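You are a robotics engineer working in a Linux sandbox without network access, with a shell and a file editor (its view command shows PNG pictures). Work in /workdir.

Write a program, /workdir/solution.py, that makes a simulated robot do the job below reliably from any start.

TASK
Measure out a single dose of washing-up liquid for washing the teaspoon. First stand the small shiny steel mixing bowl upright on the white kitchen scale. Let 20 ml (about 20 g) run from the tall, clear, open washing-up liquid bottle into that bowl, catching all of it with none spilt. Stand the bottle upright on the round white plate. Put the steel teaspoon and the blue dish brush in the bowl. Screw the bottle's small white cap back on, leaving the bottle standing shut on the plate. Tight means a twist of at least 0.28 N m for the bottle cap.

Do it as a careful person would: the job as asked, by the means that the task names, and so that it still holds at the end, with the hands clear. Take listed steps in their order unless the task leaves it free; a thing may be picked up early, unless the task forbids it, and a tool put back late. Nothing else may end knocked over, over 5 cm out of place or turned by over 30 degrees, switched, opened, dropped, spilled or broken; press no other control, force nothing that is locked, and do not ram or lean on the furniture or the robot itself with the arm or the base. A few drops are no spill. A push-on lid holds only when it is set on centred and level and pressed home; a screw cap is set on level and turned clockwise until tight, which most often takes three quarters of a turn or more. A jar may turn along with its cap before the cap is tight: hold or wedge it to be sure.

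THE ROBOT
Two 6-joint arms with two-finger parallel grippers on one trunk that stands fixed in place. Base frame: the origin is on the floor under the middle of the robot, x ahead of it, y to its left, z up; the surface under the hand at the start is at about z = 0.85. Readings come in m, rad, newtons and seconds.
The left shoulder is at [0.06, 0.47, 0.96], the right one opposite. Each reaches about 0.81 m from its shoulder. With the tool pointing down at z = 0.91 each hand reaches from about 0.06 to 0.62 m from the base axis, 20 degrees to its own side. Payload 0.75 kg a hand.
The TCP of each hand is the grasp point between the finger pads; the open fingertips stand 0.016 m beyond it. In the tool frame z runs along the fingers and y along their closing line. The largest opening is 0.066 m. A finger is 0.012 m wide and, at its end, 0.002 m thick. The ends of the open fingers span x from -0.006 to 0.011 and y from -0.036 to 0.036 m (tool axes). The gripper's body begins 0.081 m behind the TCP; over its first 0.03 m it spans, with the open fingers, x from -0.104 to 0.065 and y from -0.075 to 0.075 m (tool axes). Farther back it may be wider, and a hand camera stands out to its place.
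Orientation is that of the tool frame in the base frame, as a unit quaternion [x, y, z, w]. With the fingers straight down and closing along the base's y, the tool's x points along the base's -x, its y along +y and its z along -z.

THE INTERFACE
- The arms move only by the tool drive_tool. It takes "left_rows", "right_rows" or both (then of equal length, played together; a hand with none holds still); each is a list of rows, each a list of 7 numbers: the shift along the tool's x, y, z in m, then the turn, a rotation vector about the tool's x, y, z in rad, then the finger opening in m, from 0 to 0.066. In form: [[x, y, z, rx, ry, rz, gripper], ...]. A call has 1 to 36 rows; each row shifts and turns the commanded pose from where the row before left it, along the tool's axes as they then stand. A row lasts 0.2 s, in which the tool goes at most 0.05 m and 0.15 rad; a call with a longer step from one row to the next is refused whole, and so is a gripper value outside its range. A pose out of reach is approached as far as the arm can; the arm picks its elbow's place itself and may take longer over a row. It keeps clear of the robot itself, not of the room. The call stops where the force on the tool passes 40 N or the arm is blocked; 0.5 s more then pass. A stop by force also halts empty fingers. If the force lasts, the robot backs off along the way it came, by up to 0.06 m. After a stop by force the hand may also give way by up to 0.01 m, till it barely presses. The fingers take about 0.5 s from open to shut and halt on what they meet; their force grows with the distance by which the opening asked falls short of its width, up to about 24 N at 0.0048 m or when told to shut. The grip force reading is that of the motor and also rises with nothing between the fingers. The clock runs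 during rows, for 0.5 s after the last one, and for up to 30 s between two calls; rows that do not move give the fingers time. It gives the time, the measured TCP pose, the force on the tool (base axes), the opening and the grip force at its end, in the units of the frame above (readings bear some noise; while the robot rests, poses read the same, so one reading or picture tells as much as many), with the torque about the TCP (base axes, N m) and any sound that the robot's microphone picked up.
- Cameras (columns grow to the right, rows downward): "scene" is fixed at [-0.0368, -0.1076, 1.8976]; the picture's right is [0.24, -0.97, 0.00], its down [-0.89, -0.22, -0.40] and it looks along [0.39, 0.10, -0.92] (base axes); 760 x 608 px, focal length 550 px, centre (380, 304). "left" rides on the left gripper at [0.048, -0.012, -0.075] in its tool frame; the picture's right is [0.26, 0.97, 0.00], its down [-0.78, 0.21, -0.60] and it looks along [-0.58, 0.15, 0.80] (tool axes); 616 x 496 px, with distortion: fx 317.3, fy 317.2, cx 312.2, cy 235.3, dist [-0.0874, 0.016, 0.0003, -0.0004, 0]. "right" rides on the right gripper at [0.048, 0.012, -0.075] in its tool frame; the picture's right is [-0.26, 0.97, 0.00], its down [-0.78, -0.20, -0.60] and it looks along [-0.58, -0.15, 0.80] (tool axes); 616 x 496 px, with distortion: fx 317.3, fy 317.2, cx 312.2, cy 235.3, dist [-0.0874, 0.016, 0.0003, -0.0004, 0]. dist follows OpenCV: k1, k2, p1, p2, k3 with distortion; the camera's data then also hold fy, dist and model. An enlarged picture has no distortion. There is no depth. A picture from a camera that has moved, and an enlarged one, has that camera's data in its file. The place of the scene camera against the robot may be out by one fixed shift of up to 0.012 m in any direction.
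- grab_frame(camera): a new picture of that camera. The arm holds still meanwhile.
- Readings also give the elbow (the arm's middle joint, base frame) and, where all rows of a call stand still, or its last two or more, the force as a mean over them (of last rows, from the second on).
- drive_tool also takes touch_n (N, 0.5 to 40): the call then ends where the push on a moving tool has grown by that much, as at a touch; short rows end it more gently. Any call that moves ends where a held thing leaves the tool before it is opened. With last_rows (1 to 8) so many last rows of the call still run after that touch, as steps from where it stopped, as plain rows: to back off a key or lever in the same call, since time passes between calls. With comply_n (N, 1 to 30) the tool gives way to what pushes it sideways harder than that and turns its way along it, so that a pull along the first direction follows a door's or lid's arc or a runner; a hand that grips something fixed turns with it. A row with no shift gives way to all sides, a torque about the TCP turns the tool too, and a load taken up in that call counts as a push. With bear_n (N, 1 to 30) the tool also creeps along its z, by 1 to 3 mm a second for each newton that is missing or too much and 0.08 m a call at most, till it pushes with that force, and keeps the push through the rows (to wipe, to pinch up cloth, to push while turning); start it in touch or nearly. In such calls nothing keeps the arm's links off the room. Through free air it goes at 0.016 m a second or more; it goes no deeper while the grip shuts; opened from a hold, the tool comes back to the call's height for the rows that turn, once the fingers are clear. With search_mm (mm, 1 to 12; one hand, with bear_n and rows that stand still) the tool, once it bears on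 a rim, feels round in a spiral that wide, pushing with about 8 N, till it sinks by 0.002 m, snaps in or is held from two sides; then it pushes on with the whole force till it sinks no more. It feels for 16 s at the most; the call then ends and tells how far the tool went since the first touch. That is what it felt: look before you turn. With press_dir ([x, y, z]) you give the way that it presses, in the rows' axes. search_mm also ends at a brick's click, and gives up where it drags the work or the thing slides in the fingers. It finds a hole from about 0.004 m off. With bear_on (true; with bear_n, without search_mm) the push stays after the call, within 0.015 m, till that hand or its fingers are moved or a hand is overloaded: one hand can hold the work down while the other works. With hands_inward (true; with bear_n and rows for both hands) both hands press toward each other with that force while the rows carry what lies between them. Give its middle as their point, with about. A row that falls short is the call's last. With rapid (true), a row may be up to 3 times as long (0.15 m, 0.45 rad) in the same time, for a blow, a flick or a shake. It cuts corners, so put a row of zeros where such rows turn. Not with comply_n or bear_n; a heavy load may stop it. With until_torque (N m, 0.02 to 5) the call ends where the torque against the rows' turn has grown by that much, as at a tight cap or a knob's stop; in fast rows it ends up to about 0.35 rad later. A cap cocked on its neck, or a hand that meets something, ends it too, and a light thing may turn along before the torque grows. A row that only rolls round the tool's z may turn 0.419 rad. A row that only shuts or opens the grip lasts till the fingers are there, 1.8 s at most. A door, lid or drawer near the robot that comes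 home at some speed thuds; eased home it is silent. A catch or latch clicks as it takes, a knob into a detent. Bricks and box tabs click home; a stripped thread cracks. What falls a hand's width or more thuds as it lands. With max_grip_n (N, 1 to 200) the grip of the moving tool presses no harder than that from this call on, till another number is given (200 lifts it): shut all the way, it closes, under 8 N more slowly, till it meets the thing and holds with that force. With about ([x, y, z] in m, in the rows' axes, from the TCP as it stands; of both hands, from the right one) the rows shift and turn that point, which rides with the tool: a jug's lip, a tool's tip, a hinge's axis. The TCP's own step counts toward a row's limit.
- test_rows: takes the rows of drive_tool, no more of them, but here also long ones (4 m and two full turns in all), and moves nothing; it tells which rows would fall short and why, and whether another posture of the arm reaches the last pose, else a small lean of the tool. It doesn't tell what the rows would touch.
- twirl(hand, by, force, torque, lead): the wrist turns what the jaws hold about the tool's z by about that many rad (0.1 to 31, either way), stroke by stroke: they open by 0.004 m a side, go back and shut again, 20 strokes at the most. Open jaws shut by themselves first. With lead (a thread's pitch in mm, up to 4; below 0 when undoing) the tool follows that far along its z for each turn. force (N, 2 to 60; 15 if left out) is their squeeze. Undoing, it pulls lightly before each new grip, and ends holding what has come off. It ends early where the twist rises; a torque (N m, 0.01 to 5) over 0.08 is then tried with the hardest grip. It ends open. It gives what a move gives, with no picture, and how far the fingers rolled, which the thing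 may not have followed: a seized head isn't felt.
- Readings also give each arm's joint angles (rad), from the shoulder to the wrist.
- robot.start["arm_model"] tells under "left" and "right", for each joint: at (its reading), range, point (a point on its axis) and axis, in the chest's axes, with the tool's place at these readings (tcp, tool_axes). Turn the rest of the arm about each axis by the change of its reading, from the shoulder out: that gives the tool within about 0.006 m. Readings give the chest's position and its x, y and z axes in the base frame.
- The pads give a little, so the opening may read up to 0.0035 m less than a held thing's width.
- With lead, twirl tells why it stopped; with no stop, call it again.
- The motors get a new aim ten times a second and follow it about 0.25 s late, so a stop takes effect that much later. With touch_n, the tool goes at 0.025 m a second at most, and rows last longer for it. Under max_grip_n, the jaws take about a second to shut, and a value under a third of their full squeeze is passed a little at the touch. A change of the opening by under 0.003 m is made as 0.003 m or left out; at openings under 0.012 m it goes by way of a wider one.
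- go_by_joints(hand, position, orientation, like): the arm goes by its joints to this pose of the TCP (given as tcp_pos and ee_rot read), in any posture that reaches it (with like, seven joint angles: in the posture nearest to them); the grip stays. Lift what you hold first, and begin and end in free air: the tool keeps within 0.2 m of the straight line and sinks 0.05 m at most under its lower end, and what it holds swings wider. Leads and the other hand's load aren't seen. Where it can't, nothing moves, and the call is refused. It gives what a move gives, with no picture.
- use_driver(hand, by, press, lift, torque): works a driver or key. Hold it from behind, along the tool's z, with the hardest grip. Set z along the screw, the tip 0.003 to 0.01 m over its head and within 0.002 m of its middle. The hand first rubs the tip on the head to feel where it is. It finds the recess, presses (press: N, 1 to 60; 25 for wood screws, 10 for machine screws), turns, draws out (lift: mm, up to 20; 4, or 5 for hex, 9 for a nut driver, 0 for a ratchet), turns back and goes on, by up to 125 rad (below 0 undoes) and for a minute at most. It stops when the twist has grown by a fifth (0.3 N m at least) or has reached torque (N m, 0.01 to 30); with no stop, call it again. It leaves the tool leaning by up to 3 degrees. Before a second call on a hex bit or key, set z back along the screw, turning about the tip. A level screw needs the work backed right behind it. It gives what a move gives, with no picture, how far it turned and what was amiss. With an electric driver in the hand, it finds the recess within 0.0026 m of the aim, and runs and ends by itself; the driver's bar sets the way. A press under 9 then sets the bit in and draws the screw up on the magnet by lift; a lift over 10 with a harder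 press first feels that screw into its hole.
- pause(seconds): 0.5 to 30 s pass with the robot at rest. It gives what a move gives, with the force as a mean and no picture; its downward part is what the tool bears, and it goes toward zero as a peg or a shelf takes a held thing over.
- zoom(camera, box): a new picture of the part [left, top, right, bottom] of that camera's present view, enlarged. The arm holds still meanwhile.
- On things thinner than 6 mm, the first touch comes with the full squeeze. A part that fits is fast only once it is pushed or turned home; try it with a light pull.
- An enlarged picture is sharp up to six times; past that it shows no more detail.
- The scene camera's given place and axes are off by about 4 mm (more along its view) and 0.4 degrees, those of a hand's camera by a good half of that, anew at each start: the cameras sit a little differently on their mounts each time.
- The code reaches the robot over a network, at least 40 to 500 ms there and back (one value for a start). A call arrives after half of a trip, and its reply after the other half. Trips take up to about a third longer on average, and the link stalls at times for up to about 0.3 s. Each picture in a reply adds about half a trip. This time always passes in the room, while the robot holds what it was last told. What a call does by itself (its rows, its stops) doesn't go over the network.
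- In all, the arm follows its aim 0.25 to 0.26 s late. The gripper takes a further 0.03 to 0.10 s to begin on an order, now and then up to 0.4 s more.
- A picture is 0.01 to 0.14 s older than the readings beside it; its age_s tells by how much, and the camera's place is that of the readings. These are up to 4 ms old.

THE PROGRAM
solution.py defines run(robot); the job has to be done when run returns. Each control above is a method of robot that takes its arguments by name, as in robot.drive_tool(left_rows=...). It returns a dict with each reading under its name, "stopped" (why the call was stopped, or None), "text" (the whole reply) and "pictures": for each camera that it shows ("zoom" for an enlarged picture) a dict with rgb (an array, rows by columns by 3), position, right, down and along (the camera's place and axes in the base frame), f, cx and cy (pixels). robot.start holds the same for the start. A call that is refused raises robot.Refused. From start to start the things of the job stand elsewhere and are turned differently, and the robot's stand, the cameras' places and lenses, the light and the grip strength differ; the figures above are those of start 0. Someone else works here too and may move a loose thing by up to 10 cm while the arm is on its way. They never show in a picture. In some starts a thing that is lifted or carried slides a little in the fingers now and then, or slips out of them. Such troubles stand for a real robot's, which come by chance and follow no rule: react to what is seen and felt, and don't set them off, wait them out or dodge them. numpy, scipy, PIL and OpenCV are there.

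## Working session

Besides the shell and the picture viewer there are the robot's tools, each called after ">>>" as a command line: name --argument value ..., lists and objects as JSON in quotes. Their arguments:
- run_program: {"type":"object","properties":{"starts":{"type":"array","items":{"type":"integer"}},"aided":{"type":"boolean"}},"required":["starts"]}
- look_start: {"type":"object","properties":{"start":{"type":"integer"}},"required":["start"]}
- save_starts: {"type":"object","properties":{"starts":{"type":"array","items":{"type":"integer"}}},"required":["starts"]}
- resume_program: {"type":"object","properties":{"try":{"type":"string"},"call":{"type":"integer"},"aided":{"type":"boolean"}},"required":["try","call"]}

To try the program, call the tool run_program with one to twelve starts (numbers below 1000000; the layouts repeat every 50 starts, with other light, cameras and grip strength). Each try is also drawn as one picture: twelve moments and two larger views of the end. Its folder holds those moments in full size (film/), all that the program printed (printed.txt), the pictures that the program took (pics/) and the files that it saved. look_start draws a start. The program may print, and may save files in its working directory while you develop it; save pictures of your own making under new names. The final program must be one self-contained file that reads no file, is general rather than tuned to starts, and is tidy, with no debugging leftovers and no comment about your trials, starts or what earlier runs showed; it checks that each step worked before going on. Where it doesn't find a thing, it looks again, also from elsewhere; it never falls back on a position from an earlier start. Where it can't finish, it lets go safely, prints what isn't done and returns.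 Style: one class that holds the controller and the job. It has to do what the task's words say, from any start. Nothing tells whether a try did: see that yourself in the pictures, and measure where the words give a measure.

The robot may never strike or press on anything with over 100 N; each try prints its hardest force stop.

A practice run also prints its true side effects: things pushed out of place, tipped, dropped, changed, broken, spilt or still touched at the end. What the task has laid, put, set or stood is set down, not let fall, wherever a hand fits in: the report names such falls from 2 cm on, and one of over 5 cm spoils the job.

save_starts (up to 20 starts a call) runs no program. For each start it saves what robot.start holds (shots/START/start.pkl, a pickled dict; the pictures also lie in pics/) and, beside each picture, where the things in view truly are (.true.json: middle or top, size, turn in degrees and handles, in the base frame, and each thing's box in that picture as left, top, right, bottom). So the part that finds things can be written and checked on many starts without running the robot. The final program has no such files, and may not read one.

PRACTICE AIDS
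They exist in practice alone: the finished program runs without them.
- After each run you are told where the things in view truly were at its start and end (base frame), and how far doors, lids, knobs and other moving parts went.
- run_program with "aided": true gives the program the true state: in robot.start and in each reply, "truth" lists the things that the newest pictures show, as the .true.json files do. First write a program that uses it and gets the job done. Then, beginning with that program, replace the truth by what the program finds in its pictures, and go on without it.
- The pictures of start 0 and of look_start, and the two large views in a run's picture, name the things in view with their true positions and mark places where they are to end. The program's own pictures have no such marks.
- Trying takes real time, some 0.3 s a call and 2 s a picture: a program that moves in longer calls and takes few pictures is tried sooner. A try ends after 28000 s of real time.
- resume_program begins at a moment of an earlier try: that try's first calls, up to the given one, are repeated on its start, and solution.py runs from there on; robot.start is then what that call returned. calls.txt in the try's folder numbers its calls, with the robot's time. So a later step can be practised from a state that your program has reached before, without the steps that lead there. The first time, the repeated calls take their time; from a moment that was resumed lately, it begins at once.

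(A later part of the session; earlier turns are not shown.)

```bash
cd /workdir; cat src/c_camera.py src/d_edges.py
```

```text
    # ------------------------------------------------------------------ cameras

    def view(self, camera, picture):
        """A picture with its camera's data and the arm's posture."""
        return dict(picture, camera=camera, q=None if camera == "scene" else self.read_joints(camera),
                    position=np.array(picture["position"], float),
                    axes=np.array([picture[name] for name in ("right", "down", "along")], float).T)

    def corrected(self, view, errors=None):
        """The view with its camera where it truly is."""
        errors = self.errors if errors is None else errors
        if view["camera"] == "scene":
            return dict(view, position=view["position"] + errors[3:6], axes=self.turn(errors[:3]) @ view["axes"])
        hand = view["camera"]
        mount = errors[12 + 12 * HANDS.index(hand):][:6]
        point, axes = self.forward(hand, view["q"])
        true_point, true_axes = self.forward(hand, view["q"] + self.zeros(hand, errors))
        return dict(view, position=true_point + true_axes @ (axes.T @ (view["position"] - point) + mount[3:]),
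                    axes=true_axes @ self.turn(mount[:3]) @ axes.T @ view["axes"])

    @staticmethod
    def project(view, points):
        """The pixels at which points show."""
        local = (np.asarray(points) - view["position"]) @ view["axes"]
        x, y = (local[..., k] / np.maximum(local[..., 2], 1e-3) for k in (0, 1))
        if view.get("dist") is not None:
            k1, k2, p1, p2, k3 = view["dist"]
            r = np.minimum(x * x + y * y, 4)
            scale = 1 + r * (k1 + r * (k2 + r * k3))
            x, y = x * scale + 2 * p1 * x * y + p2 * (r + 2 * x * x), y * scale + p1 * (r + 2 * y * y) + 2 * p2 * x * y
        return np.stack([view["cx"] + view["f"] * x, view["cy"] + view.get("fy", view["f"]) * y], -1)

    @staticmethod
    def inside(view, pixels, border=1):
        height, width = view["rgb"].shape[:2]
        return ((pixels > border) & (pixels < [width - 1 - border, height - 1 - border])).all(-1)

    def sample(self, view, points, image=None):
        """The picture's colours at a grid of points, and which of them are in view."""
        pixels = self.project(view, points).astype(np.float32)
        image = view["rgb"] if image is None else image
        return cv2.remap(image, pixels, None, cv2.INTER_LINEAR, borderMode=cv2.BORDER_REPLICATE), self.inside(view, pixels)

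    def grab(self, camera):
        if camera != "scene":
            self.ask("pause", seconds=0.5)
        return self.view(camera, self.ask("grab_frame", camera=camera)["pictures"][camera])

    def enlarge(self, view, point, reach):
        """A new, enlarged picture by the view's camera of all within reach of a point."""
        placed = self.corrected(view)
        size = np.array(view["rgb"].shape[1::-1], float)
        half = reach * view["f"] / max((point - placed["position"]) @ placed["axes"][:, 2], 0.02)
        half = size * np.clip(half / size[1], 1 / 14, 0.49)
        middle = np.clip(self.project(placed, point), half + 1, size - half - 1)
        reply = self.ask("zoom", camera=view["camera"], box=[*(middle - half).tolist(), *(middle + half).tolist()])
        return self.view(view["camera"], reply["pictures"]["zoom"])

    # ------------------------------------------------------------------ calibration by the water marks on the counter

    @staticmethod
    def map_points(rows, columns):
        return np.stack([MAP_CORNER[0] - CELL * rows, MAP_CORNER[1] - CELL * columns, COUNTER + 0.0 * rows], -1)

    def on_counter(self, points, errors=None):
        """Where points of the map, which is drawn with the scene camera as given, truly lie."""
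        errors = self.errors if errors is None else errors
        eye = self.cameras["scene"]["position"] + errors[3:6]
        rays = (points - self.cameras["scene"]["position"]) @ self.turn(errors[:3]).T
        return eye + rays * (COUNTER - eye[2]) / rays[..., 2:]

    def faint_marks(self, view, points):
        """The faint bright marks that the view shows at a grid of points, and where it shows bare counter."""
        image, seen = self.sample(view, points)
        height = view["position"][2] - COUNTER
        seen &= ((points - view["position"]) ** 2).sum(-1) < 0.0035 * height * view["f"]
        grey = image.mean(-1, dtype=np.float32)
        level = np.log(grey + 8)
        marks = cv2.GaussianBlur(level, (0, 0), 1.2) - cv2.GaussianBlur(level, (0, 0), 4)
        other = ~seen | (marks < -0.06) | (marks > 0.16) | (grey < 35)
        bare = cv2.dilate(other.astype(np.uint8), cv2.getStructuringElement(cv2.MORPH_ELLIPSE, (19, 19))) == 0
        return marks * bare, bare

    def draw_map(self):
        """Map the marks on the counter from enlarged pictures of the scene camera."""
        points = self.map_points(*np.indices(MAP_SHAPE))
        self.marks, known = np.zeros(MAP_SHAPE, np.float32), np.zeros(MAP_SHAPE, bool)
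        whole = self.grab("scene")
        tiles = [self.enlarge(whole, np.array([0.5, y, COUNTER]), 0.235) for y in (-0.48, 0.48, -0.16, 0.16)]
        for view in tiles + [whole]:
            marks, bare = self.faint_marks(view, points)
            self.marks[bare & ~known] = marks[bare & ~known]
            known |= bare

    def match_marks(self, view, reach, most):
        """For the clearest marks in a view: their cells, and how well they fit the map at each shift within reach."""
        half = 11
        marks, bare = self.faint_marks(view, self.on_counter(self.map_points(*np.indices(MAP_SHAPE))))
        strength = cv2.GaussianBlur(np.maximum(marks, 0) ** 2, (0, 0), 4)
        peaks = (strength == cv2.dilate(strength, np.ones((17, 17)))) & (strength > 0.006 ** 2)
        cells = np.argwhere(peaks & (cv2.blur(bare.astype(np.float32), (2 * half + 1,) * 2) > 0.8))
        cells = cells[np.argsort(-strength[tuple(cells.T)])[:most]]
        padded, patches, span = np.pad(self.marks, reach + half), np.pad(marks, half), 2 * (reach + half) + 1
        grain = np.random.default_rng(0).normal(0, 0.002, (span, span)).astype(np.float32)
        fits = [cv2.matchTemplate(padded[i:i + span, j:j + span] + grain, patches[i:i + 2 * half + 1, j:j + 2 * half + 1],
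                                  cv2.TM_CCOEFF_NORMED) for i, j in cells]
        return cells, np.array(fits)

    def nudged(self, view, change):
        return dict(view, position=view["position"] + change[3:], axes=self.turn(change[:3]) @ view["axes"])

    def rough_fit(self, view, spread, reach):
        """The turn and shift of a hand's camera that lays most of the marks in its view on marks of the map."""
        cells, fits = self.match_marks(view, reach, 45)
        if len(cells) < 5:
            return None
        widened = np.array([cv2.dilate(fit, np.ones((7, 7))) for fit in fits])
        peaks = np.argwhere((fits == widened) & (fits > 0.55))
        peaks = peaks[np.argsort(-fits[tuple(peaks.T)])[:4 * len(cells)]]
        if len(peaks) < 4:
            return None
        rays = self.map_points(*cells.T) - view["position"]
        motions = [np.cross(axis, rays) for axis in np.eye(3)] + [axis + 0 * rays for axis in np.eye(3)]
        slopes = np.stack([(m - rays * m[:, 2:] / rays[:, 2:])[:, :2] for m in motions], -1) * spread / CELL
        triples = peaks[np.random.default_rng(0).integers(len(peaks), size=(30000, 3))]
        a, b = slopes[triples[..., 0]].reshape(-1, 6, 6) / 1.5, (reach - triples[..., 1:]).reshape(-1, 6, 1) / 1.5
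        guesses = np.linalg.solve(a.transpose(0, 2, 1) @ a + np.eye(6), a.transpose(0, 2, 1) @ b)[..., 0]
        shifts = np.rint(reach - np.einsum("nij,kj->kni", slopes, guesses)).astype(int)
        within = ((shifts >= 0) & (shifts <= 2 * reach)).all(-1)
        shifts = shifts.clip(0, 2 * reach)
        agreement = (widened[np.arange(len(cells)), shifts[..., 0], shifts[..., 1]] - 0.45).clip(0) * within
        return guesses[np.argmax(agreement.sum(1) - 0.02 * (guesses ** 2).sum(1))] * spread

    def register(self, view):
        """Pixels of a hand's picture and the points of the map that they show, or None."""
        placed = self.corrected(view)
        known = sum(sighting[0]["camera"] == view["camera"] for sighting in self.sightings) >= 3
        spread = np.repeat([0.015, 0.004] if known else [0.05, 0.012], 3)
        change = self.rough_fit(placed, spread, 25 if known else 70)
        if change is None:
            return None
        for reach in (9, 4):
            pixels, cells = [], []
            for cell, fit in zip(*self.match_marks(self.nudged(placed, change), reach, 70)):
                i, j = np.unravel_index(fit.argmax(), fit.shape)
                if fit[i, j] > 0.6 and 0 < min(i, j) and max(i, j) < 2 * reach:
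                    fine = [0.5 * (a - c) / (a - 2 * b + c) for a, b, c in (fit[i - 1:i + 2, j], fit[i, j - 1:j + 2])]
                    pixels.append(self.project(self.nudged(placed, change), self.on_counter(self.map_points(*cell))))
                    cells.append(cell + np.add([i, j], fine) - reach)
            if len(cells) < 7:
                return None
            pixels, points = np.array(pixels), self.map_points(*np.transpose(cells))

            def misses(change):
                return self.project(self.nudged(placed, change), self.on_counter(points)) - pixels

            change = least_squares(lambda c: np.r_[2 * misses(c).ravel(), 0.3 * c / spread], change, loss="cauchy",
                                   x_scale=spread).x
        good = np.linalg.norm(misses(change), axis=1) < 1.2
        return (pixels[good], points[good]) if good.sum() >= max(7, 0.7 * len(good)) else None

    def note_fingertips(self, view):
        """Add up how well the open fingertips' outlines fit a hand's picture at each shift."""
        hand, level = view["camera"], np.log(view["rgb"].mean(-1, dtype=np.float32) + 30)
        shifts = np.mgrid[-22:22.1:0.5, -22:22.1:0.5].reshape(2, -1).T
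        mirror, fits = np.array([SIDE[hand], 1]), []
        for outline in TIP_OUTLINES:
            sides = np.diff(outline, axis=0)
            points = (outline[:-1] + np.linspace(0.08, 0.92, 14)[:, None, None] * sides).reshape(-1, 2)
            outward = np.tile(0.8 * sides[:, ::-1] * [1, -1] / np.linalg.norm(sides, axis=1)[:, None], (14, 1))
            centre = np.array([view["cx"], 0])
            out, within = (cv2.remap(level, ((points + step - centre) * mirror + centre + shifts[:, None]).astype(np.float32),
                                     None, cv2.INTER_LINEAR) for step in (outward, -outward))
            fits.append(np.minimum(out - within, 0.8).mean(1))
        total = fits + self.tips.get(hand, {"total": np.zeros(1)})["total"]
        self.tips[hand] = {"total": total, "shifts": shifts[total.argmax(1)], "view": dict(view, rgb=None)}

    def tip_misses(self, hand, errors):
        """How far the fingertips show from where they would with these errors, in pixels."""
        view, middles = self.tips[hand]["view"], TIP_MIDDLES * [1, SIDE[hand], 1]
        point, axes = self.forward(hand, view["q"])
        true_point, true_axes = self.forward(hand, view["q"] + self.zeros(hand, errors))
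        shown = self.project(view, point + middles @ axes.T) + self.tips[hand]["shifts"]
        return (self.project(self.corrected(view, errors), true_point + middles @ true_axes.T) - shown).ravel()

    def mark_misses(self, sighting, errors):
        view, pixels, points = sighting
        return (self.project(self.corrected(view, errors), self.on_counter(points, errors)) - pixels).ravel()

    def learn_from(self, view):
        """Refine the cameras' places and the joints' zeros with a hand's picture. Tells whether it was of use."""
        match = self.register(view)
        if match is None:
            return False
        sightings = self.sightings + [(dict(view, rgb=None), *match)]

        def misses(errors):
            pixels = [self.mark_misses(sighting, errors) for sighting in sightings]
            pixels += [self.tip_misses(hand, errors) for hand in self.tips]
            return np.r_[1.5 * np.concatenate(pixels), errors / SPREAD]

        errors = least_squares(misses, self.errors, x_scale=SPREAD, loss="soft_l1", f_scale=2, max_nfev=12).x
        if np.abs(self.mark_misses(sightings[-1], errors)).mean() > 0.9 or np.abs(errors / SPREAD).max() > 4.5:
            return False
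        self.sightings, self.errors = sightings, errors
        return True

    def foreseen(self, hand, q):
        """The view, without its picture, that a hand's camera has at the true joint angles q."""
        view = self.cameras[hand]
        (point, axes), (to_point, to_axes) = self.forward(hand, view["q"]), self.forward(hand, q - self.zeros(hand))
        return dict(view, q=q - self.zeros(hand), axes=to_axes @ axes.T @ view["axes"],
                    position=to_point + to_axes @ axes.T @ (view["position"] - point))

    def telling(self, sighting):
        """What a sighting tells about the errors, as an information matrix in units of their spread."""
        here = self.mark_misses(sighting, self.errors)
        slopes = np.array([self.mark_misses(sighting, self.errors + 0.01 * step) - here for step in np.diag(SPREAD)]) / 0.01
        return slopes @ slopes.T / (0.1 + 0.01 * len(here))

    def stations(self, hand):
        """Postures in free air from which a hand's camera has many marks in view, with what each would tell."""
        strength = cv2.GaussianBlur(np.maximum(self.marks, 0) ** 2, (0, 0), 4)
        peaks = (strength == cv2.dilate(strength, np.ones((17, 17)))) & (strength > 0.009 ** 2)
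        rough = cv2.dilate((np.abs(self.marks) > 0.008).astype(np.float32), np.ones((3, 3)))
        marks = self.map_points(*np.nonzero(peaks & (cv2.blur(rough, (45, 45)) < 0.4)))
        chance, found = np.random.default_rng(0), []
        for x, y, z, azimuth, pitch, roll in chance.uniform([0.28, 0.15, 1.06, -1.8, 0.7, -2.2], [0.56, 0.55, 1.24, 0.4, 1.7, 2.2], (500, 6)):
            axes = self.tool(azimuth * SIDE[hand], pitch, roll)
            for q in self.postures(hand, np.array([x, y * SIDE[hand], z]), axes, 0.15):
                view = self.foreseen(hand, q)
                pixels, rays = self.project(view, marks), marks - view["position"]
                far = np.linalg.norm(rays, axis=1)
                between_fingers = np.abs(pixels[:, 0] - view["cx"]) < 30 + 0.25 * pixels[:, 1]
                seen = self.inside(view, pixels, 15) & (between_fingers | (pixels[:, 1] < 135))
                seen &= (far < 0.52) & (rays[:, 0] > -0.2 * far)
                if q[4] > 0.3 and abs(q[3]) < 1.4 and seen.sum() >= 10 and self.clearance(hand, [q]) > 0.04:
                    found.append((seen.sum(), q, (view, pixels[seen], marks[seen])))
        found.sort(key=lambda station: -station[0])
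        return [(q, self.telling(sighting)) for _, q, sighting in found[:60]]

    def calibrate(self, hand):
        """Look at the counter from the most telling postures until four pictures have fitted the map."""
        self.note_fingertips(self.grab(hand))
        stations, used = self.stations(hand), 0
        for _ in range(min(10, len(stations))):
            known = sum(map(self.telling, self.sightings), np.eye(len(SPREAD)))
            gains = [np.linalg.slogdet(known + tells)[1] - 0.7 * np.abs(q - self.joints(hand)).max() for q, tells in stations]
            self.travel(hand, stations.pop(int(np.argmax(gains)))[0])
            view = self.grab(hand)
            self.note_fingertips(view)
            used += self.learn_from(view)
            if used == 4:
                break
        if used < 2:
            raise RuntimeError(f"the {hand} camera's place can't be found")

    # ------------------------------------------------------------------ matching shapes to pictures

    @staticmethod
    def refine(corners, step):
        """Points along a line through the corners, at most a step apart."""
        corners = np.asarray(corners, float)
        counts = (np.linalg.norm(np.diff(corners, axis=0), axis=1) / step).astype(int) + 1
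        return np.vstack([np.linspace(a, b, n, endpoint=False) for a, b, n in zip(corners, corners[1:], counts)] + [corners[-1]])

    def shape(self, name):
        """A thing's sharp edges as points and tangents, and its body as a grid of points with the normals between them."""
        if name not in self.shapes:
            around = np.linspace(0, 2 * np.pi, 91)
            lines = [np.c_[x + r * np.cos(around), y + r * np.sin(around), z + 0 * around] for x, y, z, r in RINGS.get(name, [])]
            lines += [np.multiply(outline, [1, side, 1]) for outline in OUTLINES.get(name, []) for side in (-1, 1)]
            lines = [self.refine(line, 0.001) for line in lines] or [np.zeros((1, 3))]
            points = np.vstack([(line[1:] + line[:-1]) / 2 for line in lines])
            tangents = np.vstack([np.diff(line, axis=0) for line in lines])
            z, a, b = self.refine(BODIES.get(name, np.zeros((1, 3))), 0.003).T[..., None]
            grid = np.stack([a * np.cos(around), b * np.sin(around), z + 0 * around], -1)
            normals = np.cross(grid[:-1, 1:] - grid[1:, :-1], grid[1:, 1:] - grid[:-1, :-1])
            normals = normals / np.linalg.norm(normals, axis=2, keepdims=True)
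            self.shapes[name] = points, tangents, grid, np.concatenate([normals, normals[:, :1]], 1)
        return self.shapes[name]

    def edges(self, name, eye):
        """Points on the edges that a thing shows to an eye, and the edges' directions there, all in the thing's frame."""
        points, tangents, grid, normals = self.shape(name)
        facing = np.einsum("ijk,ijk->ij", normals, eye - grid[:-1])
        for di, dj in ((1, 0), (0, 1)):
            i, j = np.nonzero(facing[di:, dj:] * facing[:len(facing) - di, :facing.shape[1] - dj] < 0)
            share = (facing[i, j] / (facing[i, j] - facing[i + di, j + dj]))[:, None]
            rim = grid[i + di, j + dj]
            points = np.vstack([points, rim])
            tangents = np.vstack([tangents, np.cross((1 - share) * normals[i, j] + share * normals[i + di, j + dj], eye - rim)])
        return points, tangents / np.linalg.norm(tangents, axis=1, keepdims=True)

    def hiding(self, view, name, point):
        """Balls that may hide a thing at a point from a view: the arms, what they hold and the things that stand higher."""
        posts = np.vstack([np.zeros((0, 4))] + [self.obstacles[other] for other in BALLS if other in self.obstacles and other != name])
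        posts = posts[posts[:, 3] > point[2] + 0.002]
        balls = [np.c_[posts[:, [0, 1, 3]], np.maximum(posts[:, 2], 0.012)]]
        for hand in HANDS:
            load, body = np.split(self.body(hand, self.joints(hand)), [len(self.load[hand])])
            balls += [self.refine(body[side:6:2], 0.004) * [1, 1, 1, 1.15] for side in (0, 1)]
            if hand != view["camera"]:
                balls += [body[6:12], self.refine([*body[12:], [*SHOULDER[hand], 0.05]], 0.03)]
            if hand in self.held and self.held[hand][0] != name:
                balls.append(load)
        return np.vstack(balls)

    def edge_view(self, view, name, point, grain):
        """The true view, shrunk to pixels of about grain at a point, with each pixel's edge and whether it isn't hidden.

        An edge is the unit vector at twice its angle, times its clearness."""
        view = self.corrected(view)
        shrink = min(np.linalg.norm(point - view["position"]) / (view["f"] * grain), 1)
        small = cv2.resize(view["rgb"].astype(np.float32), None, fx=shrink, fy=shrink, interpolation=cv2.INTER_AREA)
        view = dict(view, rgb=small, f=view["f"] * shrink, fy=view.get("fy", view["f"]) * shrink,
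                    cx=(view["cx"] + 0.5) * shrink - 0.5, cy=(view["cy"] + 0.5) * shrink - 0.5)
        level = cv2.GaussianBlur(np.log(small + 20), (0, 0), 0.6)
        if name == "brush":
            level = 0.3 * (level[..., 2] - level[..., 0] - 0.25).clip(0)
        x, y = (np.atleast_3d(cv2.Scharr(level, -1, *order)) / 32 for order in ((1, 0), (0, 1)))
        cosine, sine, power = (cv2.GaussianBlur(part.mean(-1), (0, 0), 0.7) for part in (x * x - y * y, 2 * x * y, x * x + y * y))
        usual = 0.6 * power + cv2.GaussianBlur(power, (0, 0), 3) + 0.006 ** 2
        open_to_view = np.ones(power.shape, np.float32)
        balls = self.hiding(view, name, point)
        depths = (balls[:, :3] - view["position"]) @ view["axes"][:, 2]
        for pixel, radius, depth in zip(self.project(view, balls[:, :3]), balls[:, 3], depths):
            if depth > 1.5 * radius and np.abs(pixel).max() < 5000:
                cv2.circle(open_to_view, pixel.round().astype(int).tolist(), round(view["f"] * radius / depth), 0, -1)
        return dict(view, edges=np.dstack([cosine / usual, sine / usual, np.ones_like(usual)]) * open_to_view[..., None])

    def fits(self, name, view, place, shifts):
        """How well a thing's edges lie on those of an edge view, at each of the shifts (x, y) from a place.

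        The edges that run in a thing's main direction count for less, or any straight line would fit."""
        turn = self.about_z(place[3])
        points, tangents = self.edges(name, (view["position"] - place[:3]) @ turn)
        points = place[:3] + points @ turn.T
        pixels = self.project(view, points)
        kept = np.unique(np.rint(pixels / 3) @ [1, 1e4], return_index=True)[1]
        kept = kept[self.inside(view, pixels[kept], -0.3 * len(view["rgb"]))]
        if len(kept) < 12:
            return np.zeros(len(shifts))
        points, pixels = points[kept], pixels[kept]
        along, forth, aside = (self.project(view, points + 1e-3 * way) - pixels for way in (tangents[kept] @ turn.T, *np.eye(3)[:2]))
        places = np.c_[np.ones(len(shifts)), 1e3 * shifts].astype(np.float32) @ np.float32([pixels, forth, aside]).reshape(3, -1)
        found = cv2.remap(view["edges"], places.reshape(len(shifts), -1, 2), None, cv2.INTER_LINEAR)
        angle = 2 * np.arctan2(along[:, 0], -along[:, 1])
        ways = np.c_[np.cos(angle), np.sin(angle)]
        weights = np.zeros((len(kept), 3, 2), np.float32)
        weights[:, :2, 0] = ways - 0.6 * ways.mean(0)
        weights[:, 2, 1] = (weights[:, :2, 0] * ways).sum(1)
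        agreeing, seen = (found.reshape(len(shifts), -1) @ weights.reshape(-1, 2)).T
        return agreeing / (0.85 * seen + 0.15 * weights[:, 2, 1].sum() + 4)

    def match(self, name, view, near, reach, swing, step, expected=None):
        """The fit and the place of the best match on a grid of places within reach of one and turned by up to swing.

        Where the view leaves it open, the place keeps to the one expected."""
        ticks = np.arange(-np.ceil(reach / step), np.ceil(reach / step) + 1) * step
        shifts = np.stack(np.meshgrid(ticks, ticks), -1).reshape(-1, 2)
        swing, lever = min(swing, PERIODS[name] / 2), FRAMES[name][2]
        best = (-np.inf, near)
        for turn in np.linspace(-swing, swing, 2 * round(swing * lever / step) + 1):
            fits = self.fits(name, view, near + [0, 0, 0, turn], shifts)
            if expected is not None:
                off = near + [0, 0, 0, turn] - expected
                fits -= 0.06 * np.log1p((((off[:2] + shifts) ** 2).sum(1) + (0.05 * off[3]) ** 2) / 0.006 ** 2)
            if fits.max() > best[0]:
                best = fits.max(), near + [*shifts[fits.argmax()], 0, turn]
        return best
```

```bash
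cd /workdir; cat src/d_finding.py src/e_handling.py
```

```text
    # ------------------------------------------------------------------ finding the things

    def floor(self, name, point):
        """The height on which a thing stands at a point."""
        for thing, under, reach, height in (("bowl", "scale", 0.08, PAN_HEIGHT), ("bottle", "plate", 0.06, PLATE_FLOOR),
                                            ("cap", "bottle", 0.025, BOTTLE_HEIGHT - CAP_DEPTH)):
            if name == thing and under in self.obstacles and self.apart(point, self.found[under]) < reach:
                return self.found[under][2] + height
        return COUNTER

    def spot(self, place, offset):
        """A point given in the frame of a thing at a place (x, y, z, turn)."""
        return place[:3] + np.asarray(offset) @ self.about_z(place[3]).T

    def cap_on(self):
        return "cap" in self.found and self.found["cap"][2] > COUNTER

    def note(self, name, place):
        balls = np.array(BALLS[name])
        x, y, z = self.spot(place, balls[:, :3]).T
        self.found[name], self.obstacles[name] = place, np.c_[x, y, balls[:, 3], z + balls[:, 3]]
        if name == "bottle" and self.cap_on():
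            self.note("cap", place + [0, 0, BOTTLE_HEIGHT - CAP_DEPTH, 0])
        return place

    def locate(self, name, view, near):
        """The fit and the place of a thing near a rough place, in a view or, from afar, in an enlarged one."""
        middle, frame, lever = FRAMES[name]
        place = np.r_[near[:2], self.floor(name, near), near[3]]
        centre, reach, swing, expected = place[:3] + middle * UP, 0.016, 0.3, place
        if np.linalg.norm(centre - view["position"]) > 0.001 * view["f"]:
            view, swing, expected = self.enlarge(view, centre, frame), np.pi if name == "bottle" else swing, None
        for grain in (0.001, 0.0005) if name == "spoon" else (0.0015, 0.0006):
            fit, place = self.match(name, self.edge_view(view, name, centre, grain), place, reach, swing, 0.8 * grain, expected)
            reach, swing = 1.5 * grain, 1.5 * grain / max(lever, 0.001)
        return fit, place

    def search(self, name, camera):
        """The fit and the place of the best match for a thing anywhere on the counter, in a new picture."""
        view, swing = self.grab(camera), 0.1 if name == "scale" else np.pi
        edges = self.edge_view(view, name, np.array([0.48, view["position"][1], COUNTER + FRAMES[name][0]]), GRAINS[name])
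        tiles = itertools.product(np.arange(0.28, 0.7, 0.13), np.arange(-0.69, 0.5, 0.13))
        likely = [self.match(name, edges, np.array([x, y, COUNTER, 0]), 0.065, swing, 1.5 * GRAINS[name]) for x, y in tiles]
        best = (-np.inf, None)
        for _, place in sorted(likely, key=lambda match: -match[0])[:5]:
            best = max(best, self.locate(name, view, place), key=lambda match: match[0])
            if best[0] > CERTAIN[name] + 0.12:
                break
        return best

    def lookouts(self, hand, aim):
        """Poses from which a hand's camera has a wide, free view of the counter around a point."""
        for swing, pitch, far in itertools.product((0, -0.5, 0.5), (90, 75, 60, 45), (0.38, 0.3)):
            axes = self.tool(self.bearing(aim - SHOULDER[hand]) + swing, pitch * DEG)
            yield abs(swing) + 0.01 * (90 - pitch) - 4 * (far - 0.38), [(aim - axes @ [-0.04, 0, far], axes)]

    def looks(self, name, cameras):
        """One look for a thing after another: where it was, all over the counter, with the free arms aside, from their hands."""
        for camera in cameras if name in self.found else ():
            yield self.locate(name, self.cameras[camera] if camera == "scene" else self.grab(camera), self.found[name])
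        yield self.search(name, "scene")
        hands = [hand for hand in HANDS if self.grip[hand] > 0]
        for hand in hands:
            self.park(hand)
        yield self.search(name, "scene")
        last = self.at_height(self.found.get(name, self.found.get("bottle", [0.5, 0])), COUNTER)
        aims = [last] + [np.array([x, y, COUNTER]) for x in (0.36, 0.56) for y in (-0.55, -0.25, 0.05, 0.35)]
        for aim in sorted(aims, key=lambda aim: self.apart(aim, last))[:5] if hands and self.sightings else ():
            hand = min(hands, key=lambda hand: self.apart(aim, SHOULDER[hand]))
            if self.can(hand, self.lookouts(hand, aim)):
                self.travel(hand, self.choose(hand, self.lookouts(hand, aim))[0])
                match = self.search(name, hand)
                self.park(hand)
                yield match

    def find(self, name, cameras=("scene",)):
        """The place (x, y, z, turn) of a thing as it is seen now."""
        for fit, place in self.looks(name, cameras):
            if fit > CERTAIN[name]:
                return self.note(name, place)
        raise RuntimeError(f"the {name} isn't to be seen")

    def known(self, name):
        """The place at which a thing was last seen or left."""
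        return self.found[name] if name in self.found else self.find(name)

    def find_held_cap(self):
        """Where the middle of the cap's lower edge lies in the frame of the right tool, which points down."""
        view = self.grab("right")
        point, axes = self.pose("right")
        edges = self.edge_view(view, "cap", point, 0.0004)
        across, depths = np.arange(-0.012, 0.0121, 0.0003), np.arange(0.012, 0.031, 0.0005)
        fits = np.array([self.fits("cap", edges, np.r_[point + depth * axes[:, 2], 0], np.outer(across, axes[:2, 0])) for depth in depths])
        if fits.max() < 0.2:
            raise RuntimeError("the cap isn't to be seen in the hand")
        row, column = np.unravel_index(fits.argmax(), fits.shape)
        return np.array([across[column], 0, depths[row]])

    def find_mouth(self, rough, axes):
        """Hold the cap beside the bottle's mouth at two places, and find that faint ring in both of the hand's pictures."""
        ticks = np.arange(-0.008, 0.0081, 0.0003)
        shifts = np.stack(np.meshgrid(ticks, ticks), -1).reshape(-1, 2)
        fits = -0.04 * np.log1p((shifts ** 2).sum(1) / 0.004 ** 2)
        for side in (-0.012, 0.012):
            self.move("right", (rough + 0.018 * UP - axes @ (self.held["right"][1] + [0.03, side, 0]), axes))
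            view = self.enlarge(self.grab("right"), rough, 0.04)
            fits += self.fits("mouth", self.edge_view(view, "mouth", rough + 0.01 * UP, 0.0005), np.r_[rough, 0], shifts) / 2
        return rough + [*shifts[fits.argmax()], 0]

    def read_display(self, view):
        """The number on the scale's display in an enlarged picture, or None."""
        rows, columns = np.mgrid[-130:130, -220:220] * 0.0002
        points = self.spot(self.found["scale"], DISPLAY + np.stack([-rows, -columns, 0 * rows], -1))
        grey = self.sample(self.corrected(view), points)[0].mean(-1)
        _, labels, boxes, _ = cv2.connectedComponentsWithStats((grey < 0.42 * np.median(grey)).astype(np.uint8))
        number = ""
        for label in np.argsort(boxes[:, 0]):
            x, y, width, height, _ = boxes[label]
            if 50 < height < 85 and 30 < width < 65 and abs(y + height / 2 - 130) < 60:
                ink = cv2.resize(np.float32(labels[y:y + height, x:x + width] == label), (5, 8), interpolation=cv2.INTER_AREA)
                misfits = np.sqrt(((DIGITS - ink.ravel()) ** 2).mean(1))
                number += str(misfits.argmin()) if misfits.min() < 0.2 else "?"
        return int(number[:-1]) if number[:-1].isdigit() else None

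    def weigh(self, view, last=None):
        """What the scale shows once it has come to rest, read with the camera of a view."""
        for _ in range(8):
            weight = self.read_display(self.enlarge(view, self.spot(self.found["scale"], DISPLAY), 0.04))
            if weight is not None and weight == last:
                return weight
            last = weight
            self.ask("pause", seconds=2)
        raise RuntimeError("the scale can't be read")

    # ------------------------------------------------------------------ taking and putting

    def tip_depth(self, axes, opening):
        """How far the lowest corner of the fingertips lies under the TCP."""
        corners = np.array([[x, side * (opening / 2 + 0.002), 0.016] for x in (-0.006, 0.011) for side in (-1, 1)])
        return -(corners @ axes[2]).min()

    def approach(self, hand, name, plans, touch=(), suits=None):
        """Bring the hand to the start of the best plan for a thing, and make sure of the thing's place. Gives the plan's poses."""
        cameras = ("scene", hand) if name == "bottle" or hand in self.held else (hand, "scene")
        for _ in range(4):
            planned = self.known(name)
            q, poses = self.choose(hand, plans(planned), (name, "counter", *touch), suits)
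            self.travel(hand, q)
            seen = self.find(name, cameras)
            turned = self.wrap(seen[3] - planned[3], PERIODS[name])
            if self.apart(seen, planned) < 0.008 and abs(turned) < 0.12:
                if np.abs(self.joints(hand) - q).max() > 0.15:
                    self.travel(hand, q)
                turn = self.about_z(turned)
                return [(seen[:3] + turn @ (point - planned[:3]), turn @ axes) for point, axes in poses]
        raise RuntimeError(f"the {name} doesn't stay where it is seen")

    def approach_open(self, hand, name, grips, opening=OPEN, suits=None):
        self.grip[hand] = opening
        return self.approach(hand, name, grips, suits=suits)

    def check_grip(self, hand, name):
        if not GAPS[name][0] < self.gap(hand) < GAPS[name][1]:
            raise RuntimeError(f"the {name} isn't held")

    def grasp(self, hand, name):
        self.fingers(hand, 0)
        self.check_grip(hand, name)

    def lift(self, hand, name, height):
        """Shut the fingers on a thing and raise it."""
        self.taken_at[name] = point, axes = self.pose(hand)
        self.grasp(hand, name)
        place, balls = self.found[name], np.array(BALLS[name])
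        self.held[hand] = name, axes.T @ (place[:3] - point), axes.T @ self.about_z(place[3])
        self.load[hand] = np.c_[(self.spot(place, balls[:, :3]) - point) @ axes, balls[:, 3]]
        del self.obstacles[name]
        self.move(hand, (point + height * UP, axes), free=False)
        self.check_grip(hand, name)

    def holding_at(self, hand, point, yaw):
        """The tool's pose that has the held thing standing at a point, turned by yaw."""
        _, offset, turn = self.held[hand]
        axes = self.about_z(yaw) @ turn.T
        return point - axes @ offset, axes

    def part_with(self, hand):
        """Stop counting the held thing as part of the hand, and note where it is left."""
        name, offset, turn = self.held.pop(hand)
        point, axes = self.pose(hand)
        point, self.load[hand] = point + axes @ offset, np.zeros((0, 4))
        self.note(name, np.r_[point[:2], self.floor(name, point), self.bearing(axes @ turn[:, 0])])

    def let_go(self, hand, wider, *shifts):
        """Open the fingers wider and take the hand away by the first of the shifts that is free, or else by the freest."""
        if hand in self.held:
            self.part_with(hand)
        self.fingers(hand, self.gap(hand) + wider)
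        point, axes = self.pose(hand)
        paths = [path for path in (self.trace(hand, [(point + shift, axes)], step=0.012) for shift in shifts) if path]
        rooms = [self.clearances(hand, path, [*self.found, "counter"]).clip(None, 0.01).mean() for path in paths]
        if paths:
            self.follow(hand, paths[np.argmax(rooms - 0.001 * np.arange(len(paths)))], free=False)

    def put_back(self, hand):
        """Set the held thing down where it was taken."""
        name = self.held[hand][0]
        point, axes = self.taken_at[name]
        self.travel(hand, self.choose(hand, [(0, [(point + 0.04 * UP, axes), (point, axes)])], ["counter"])[0])
        self.lower(hand, point, axes, 0.02, 0.004)

    def clear(self, hand):
        """After a mishap: put back or let go of what a hand holds, and take the hand away."""
        if hand in self.held:
            self.fingers(hand, 0)
            if self.gap(hand) > 0.001:
                self.put_back(hand)
        if self.grip[hand] == 0 or self.clearance(hand, [self.joints(hand)]) < 0.02:
            back = -self.pose(hand)[1][:, 2]
            self.let_go(hand, 0.03, 0.085 * back, 0.045 * back, 0.06 * UP, 0.02 * UP)
        self.grip[hand] = OPEN
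        self.park(hand)
```

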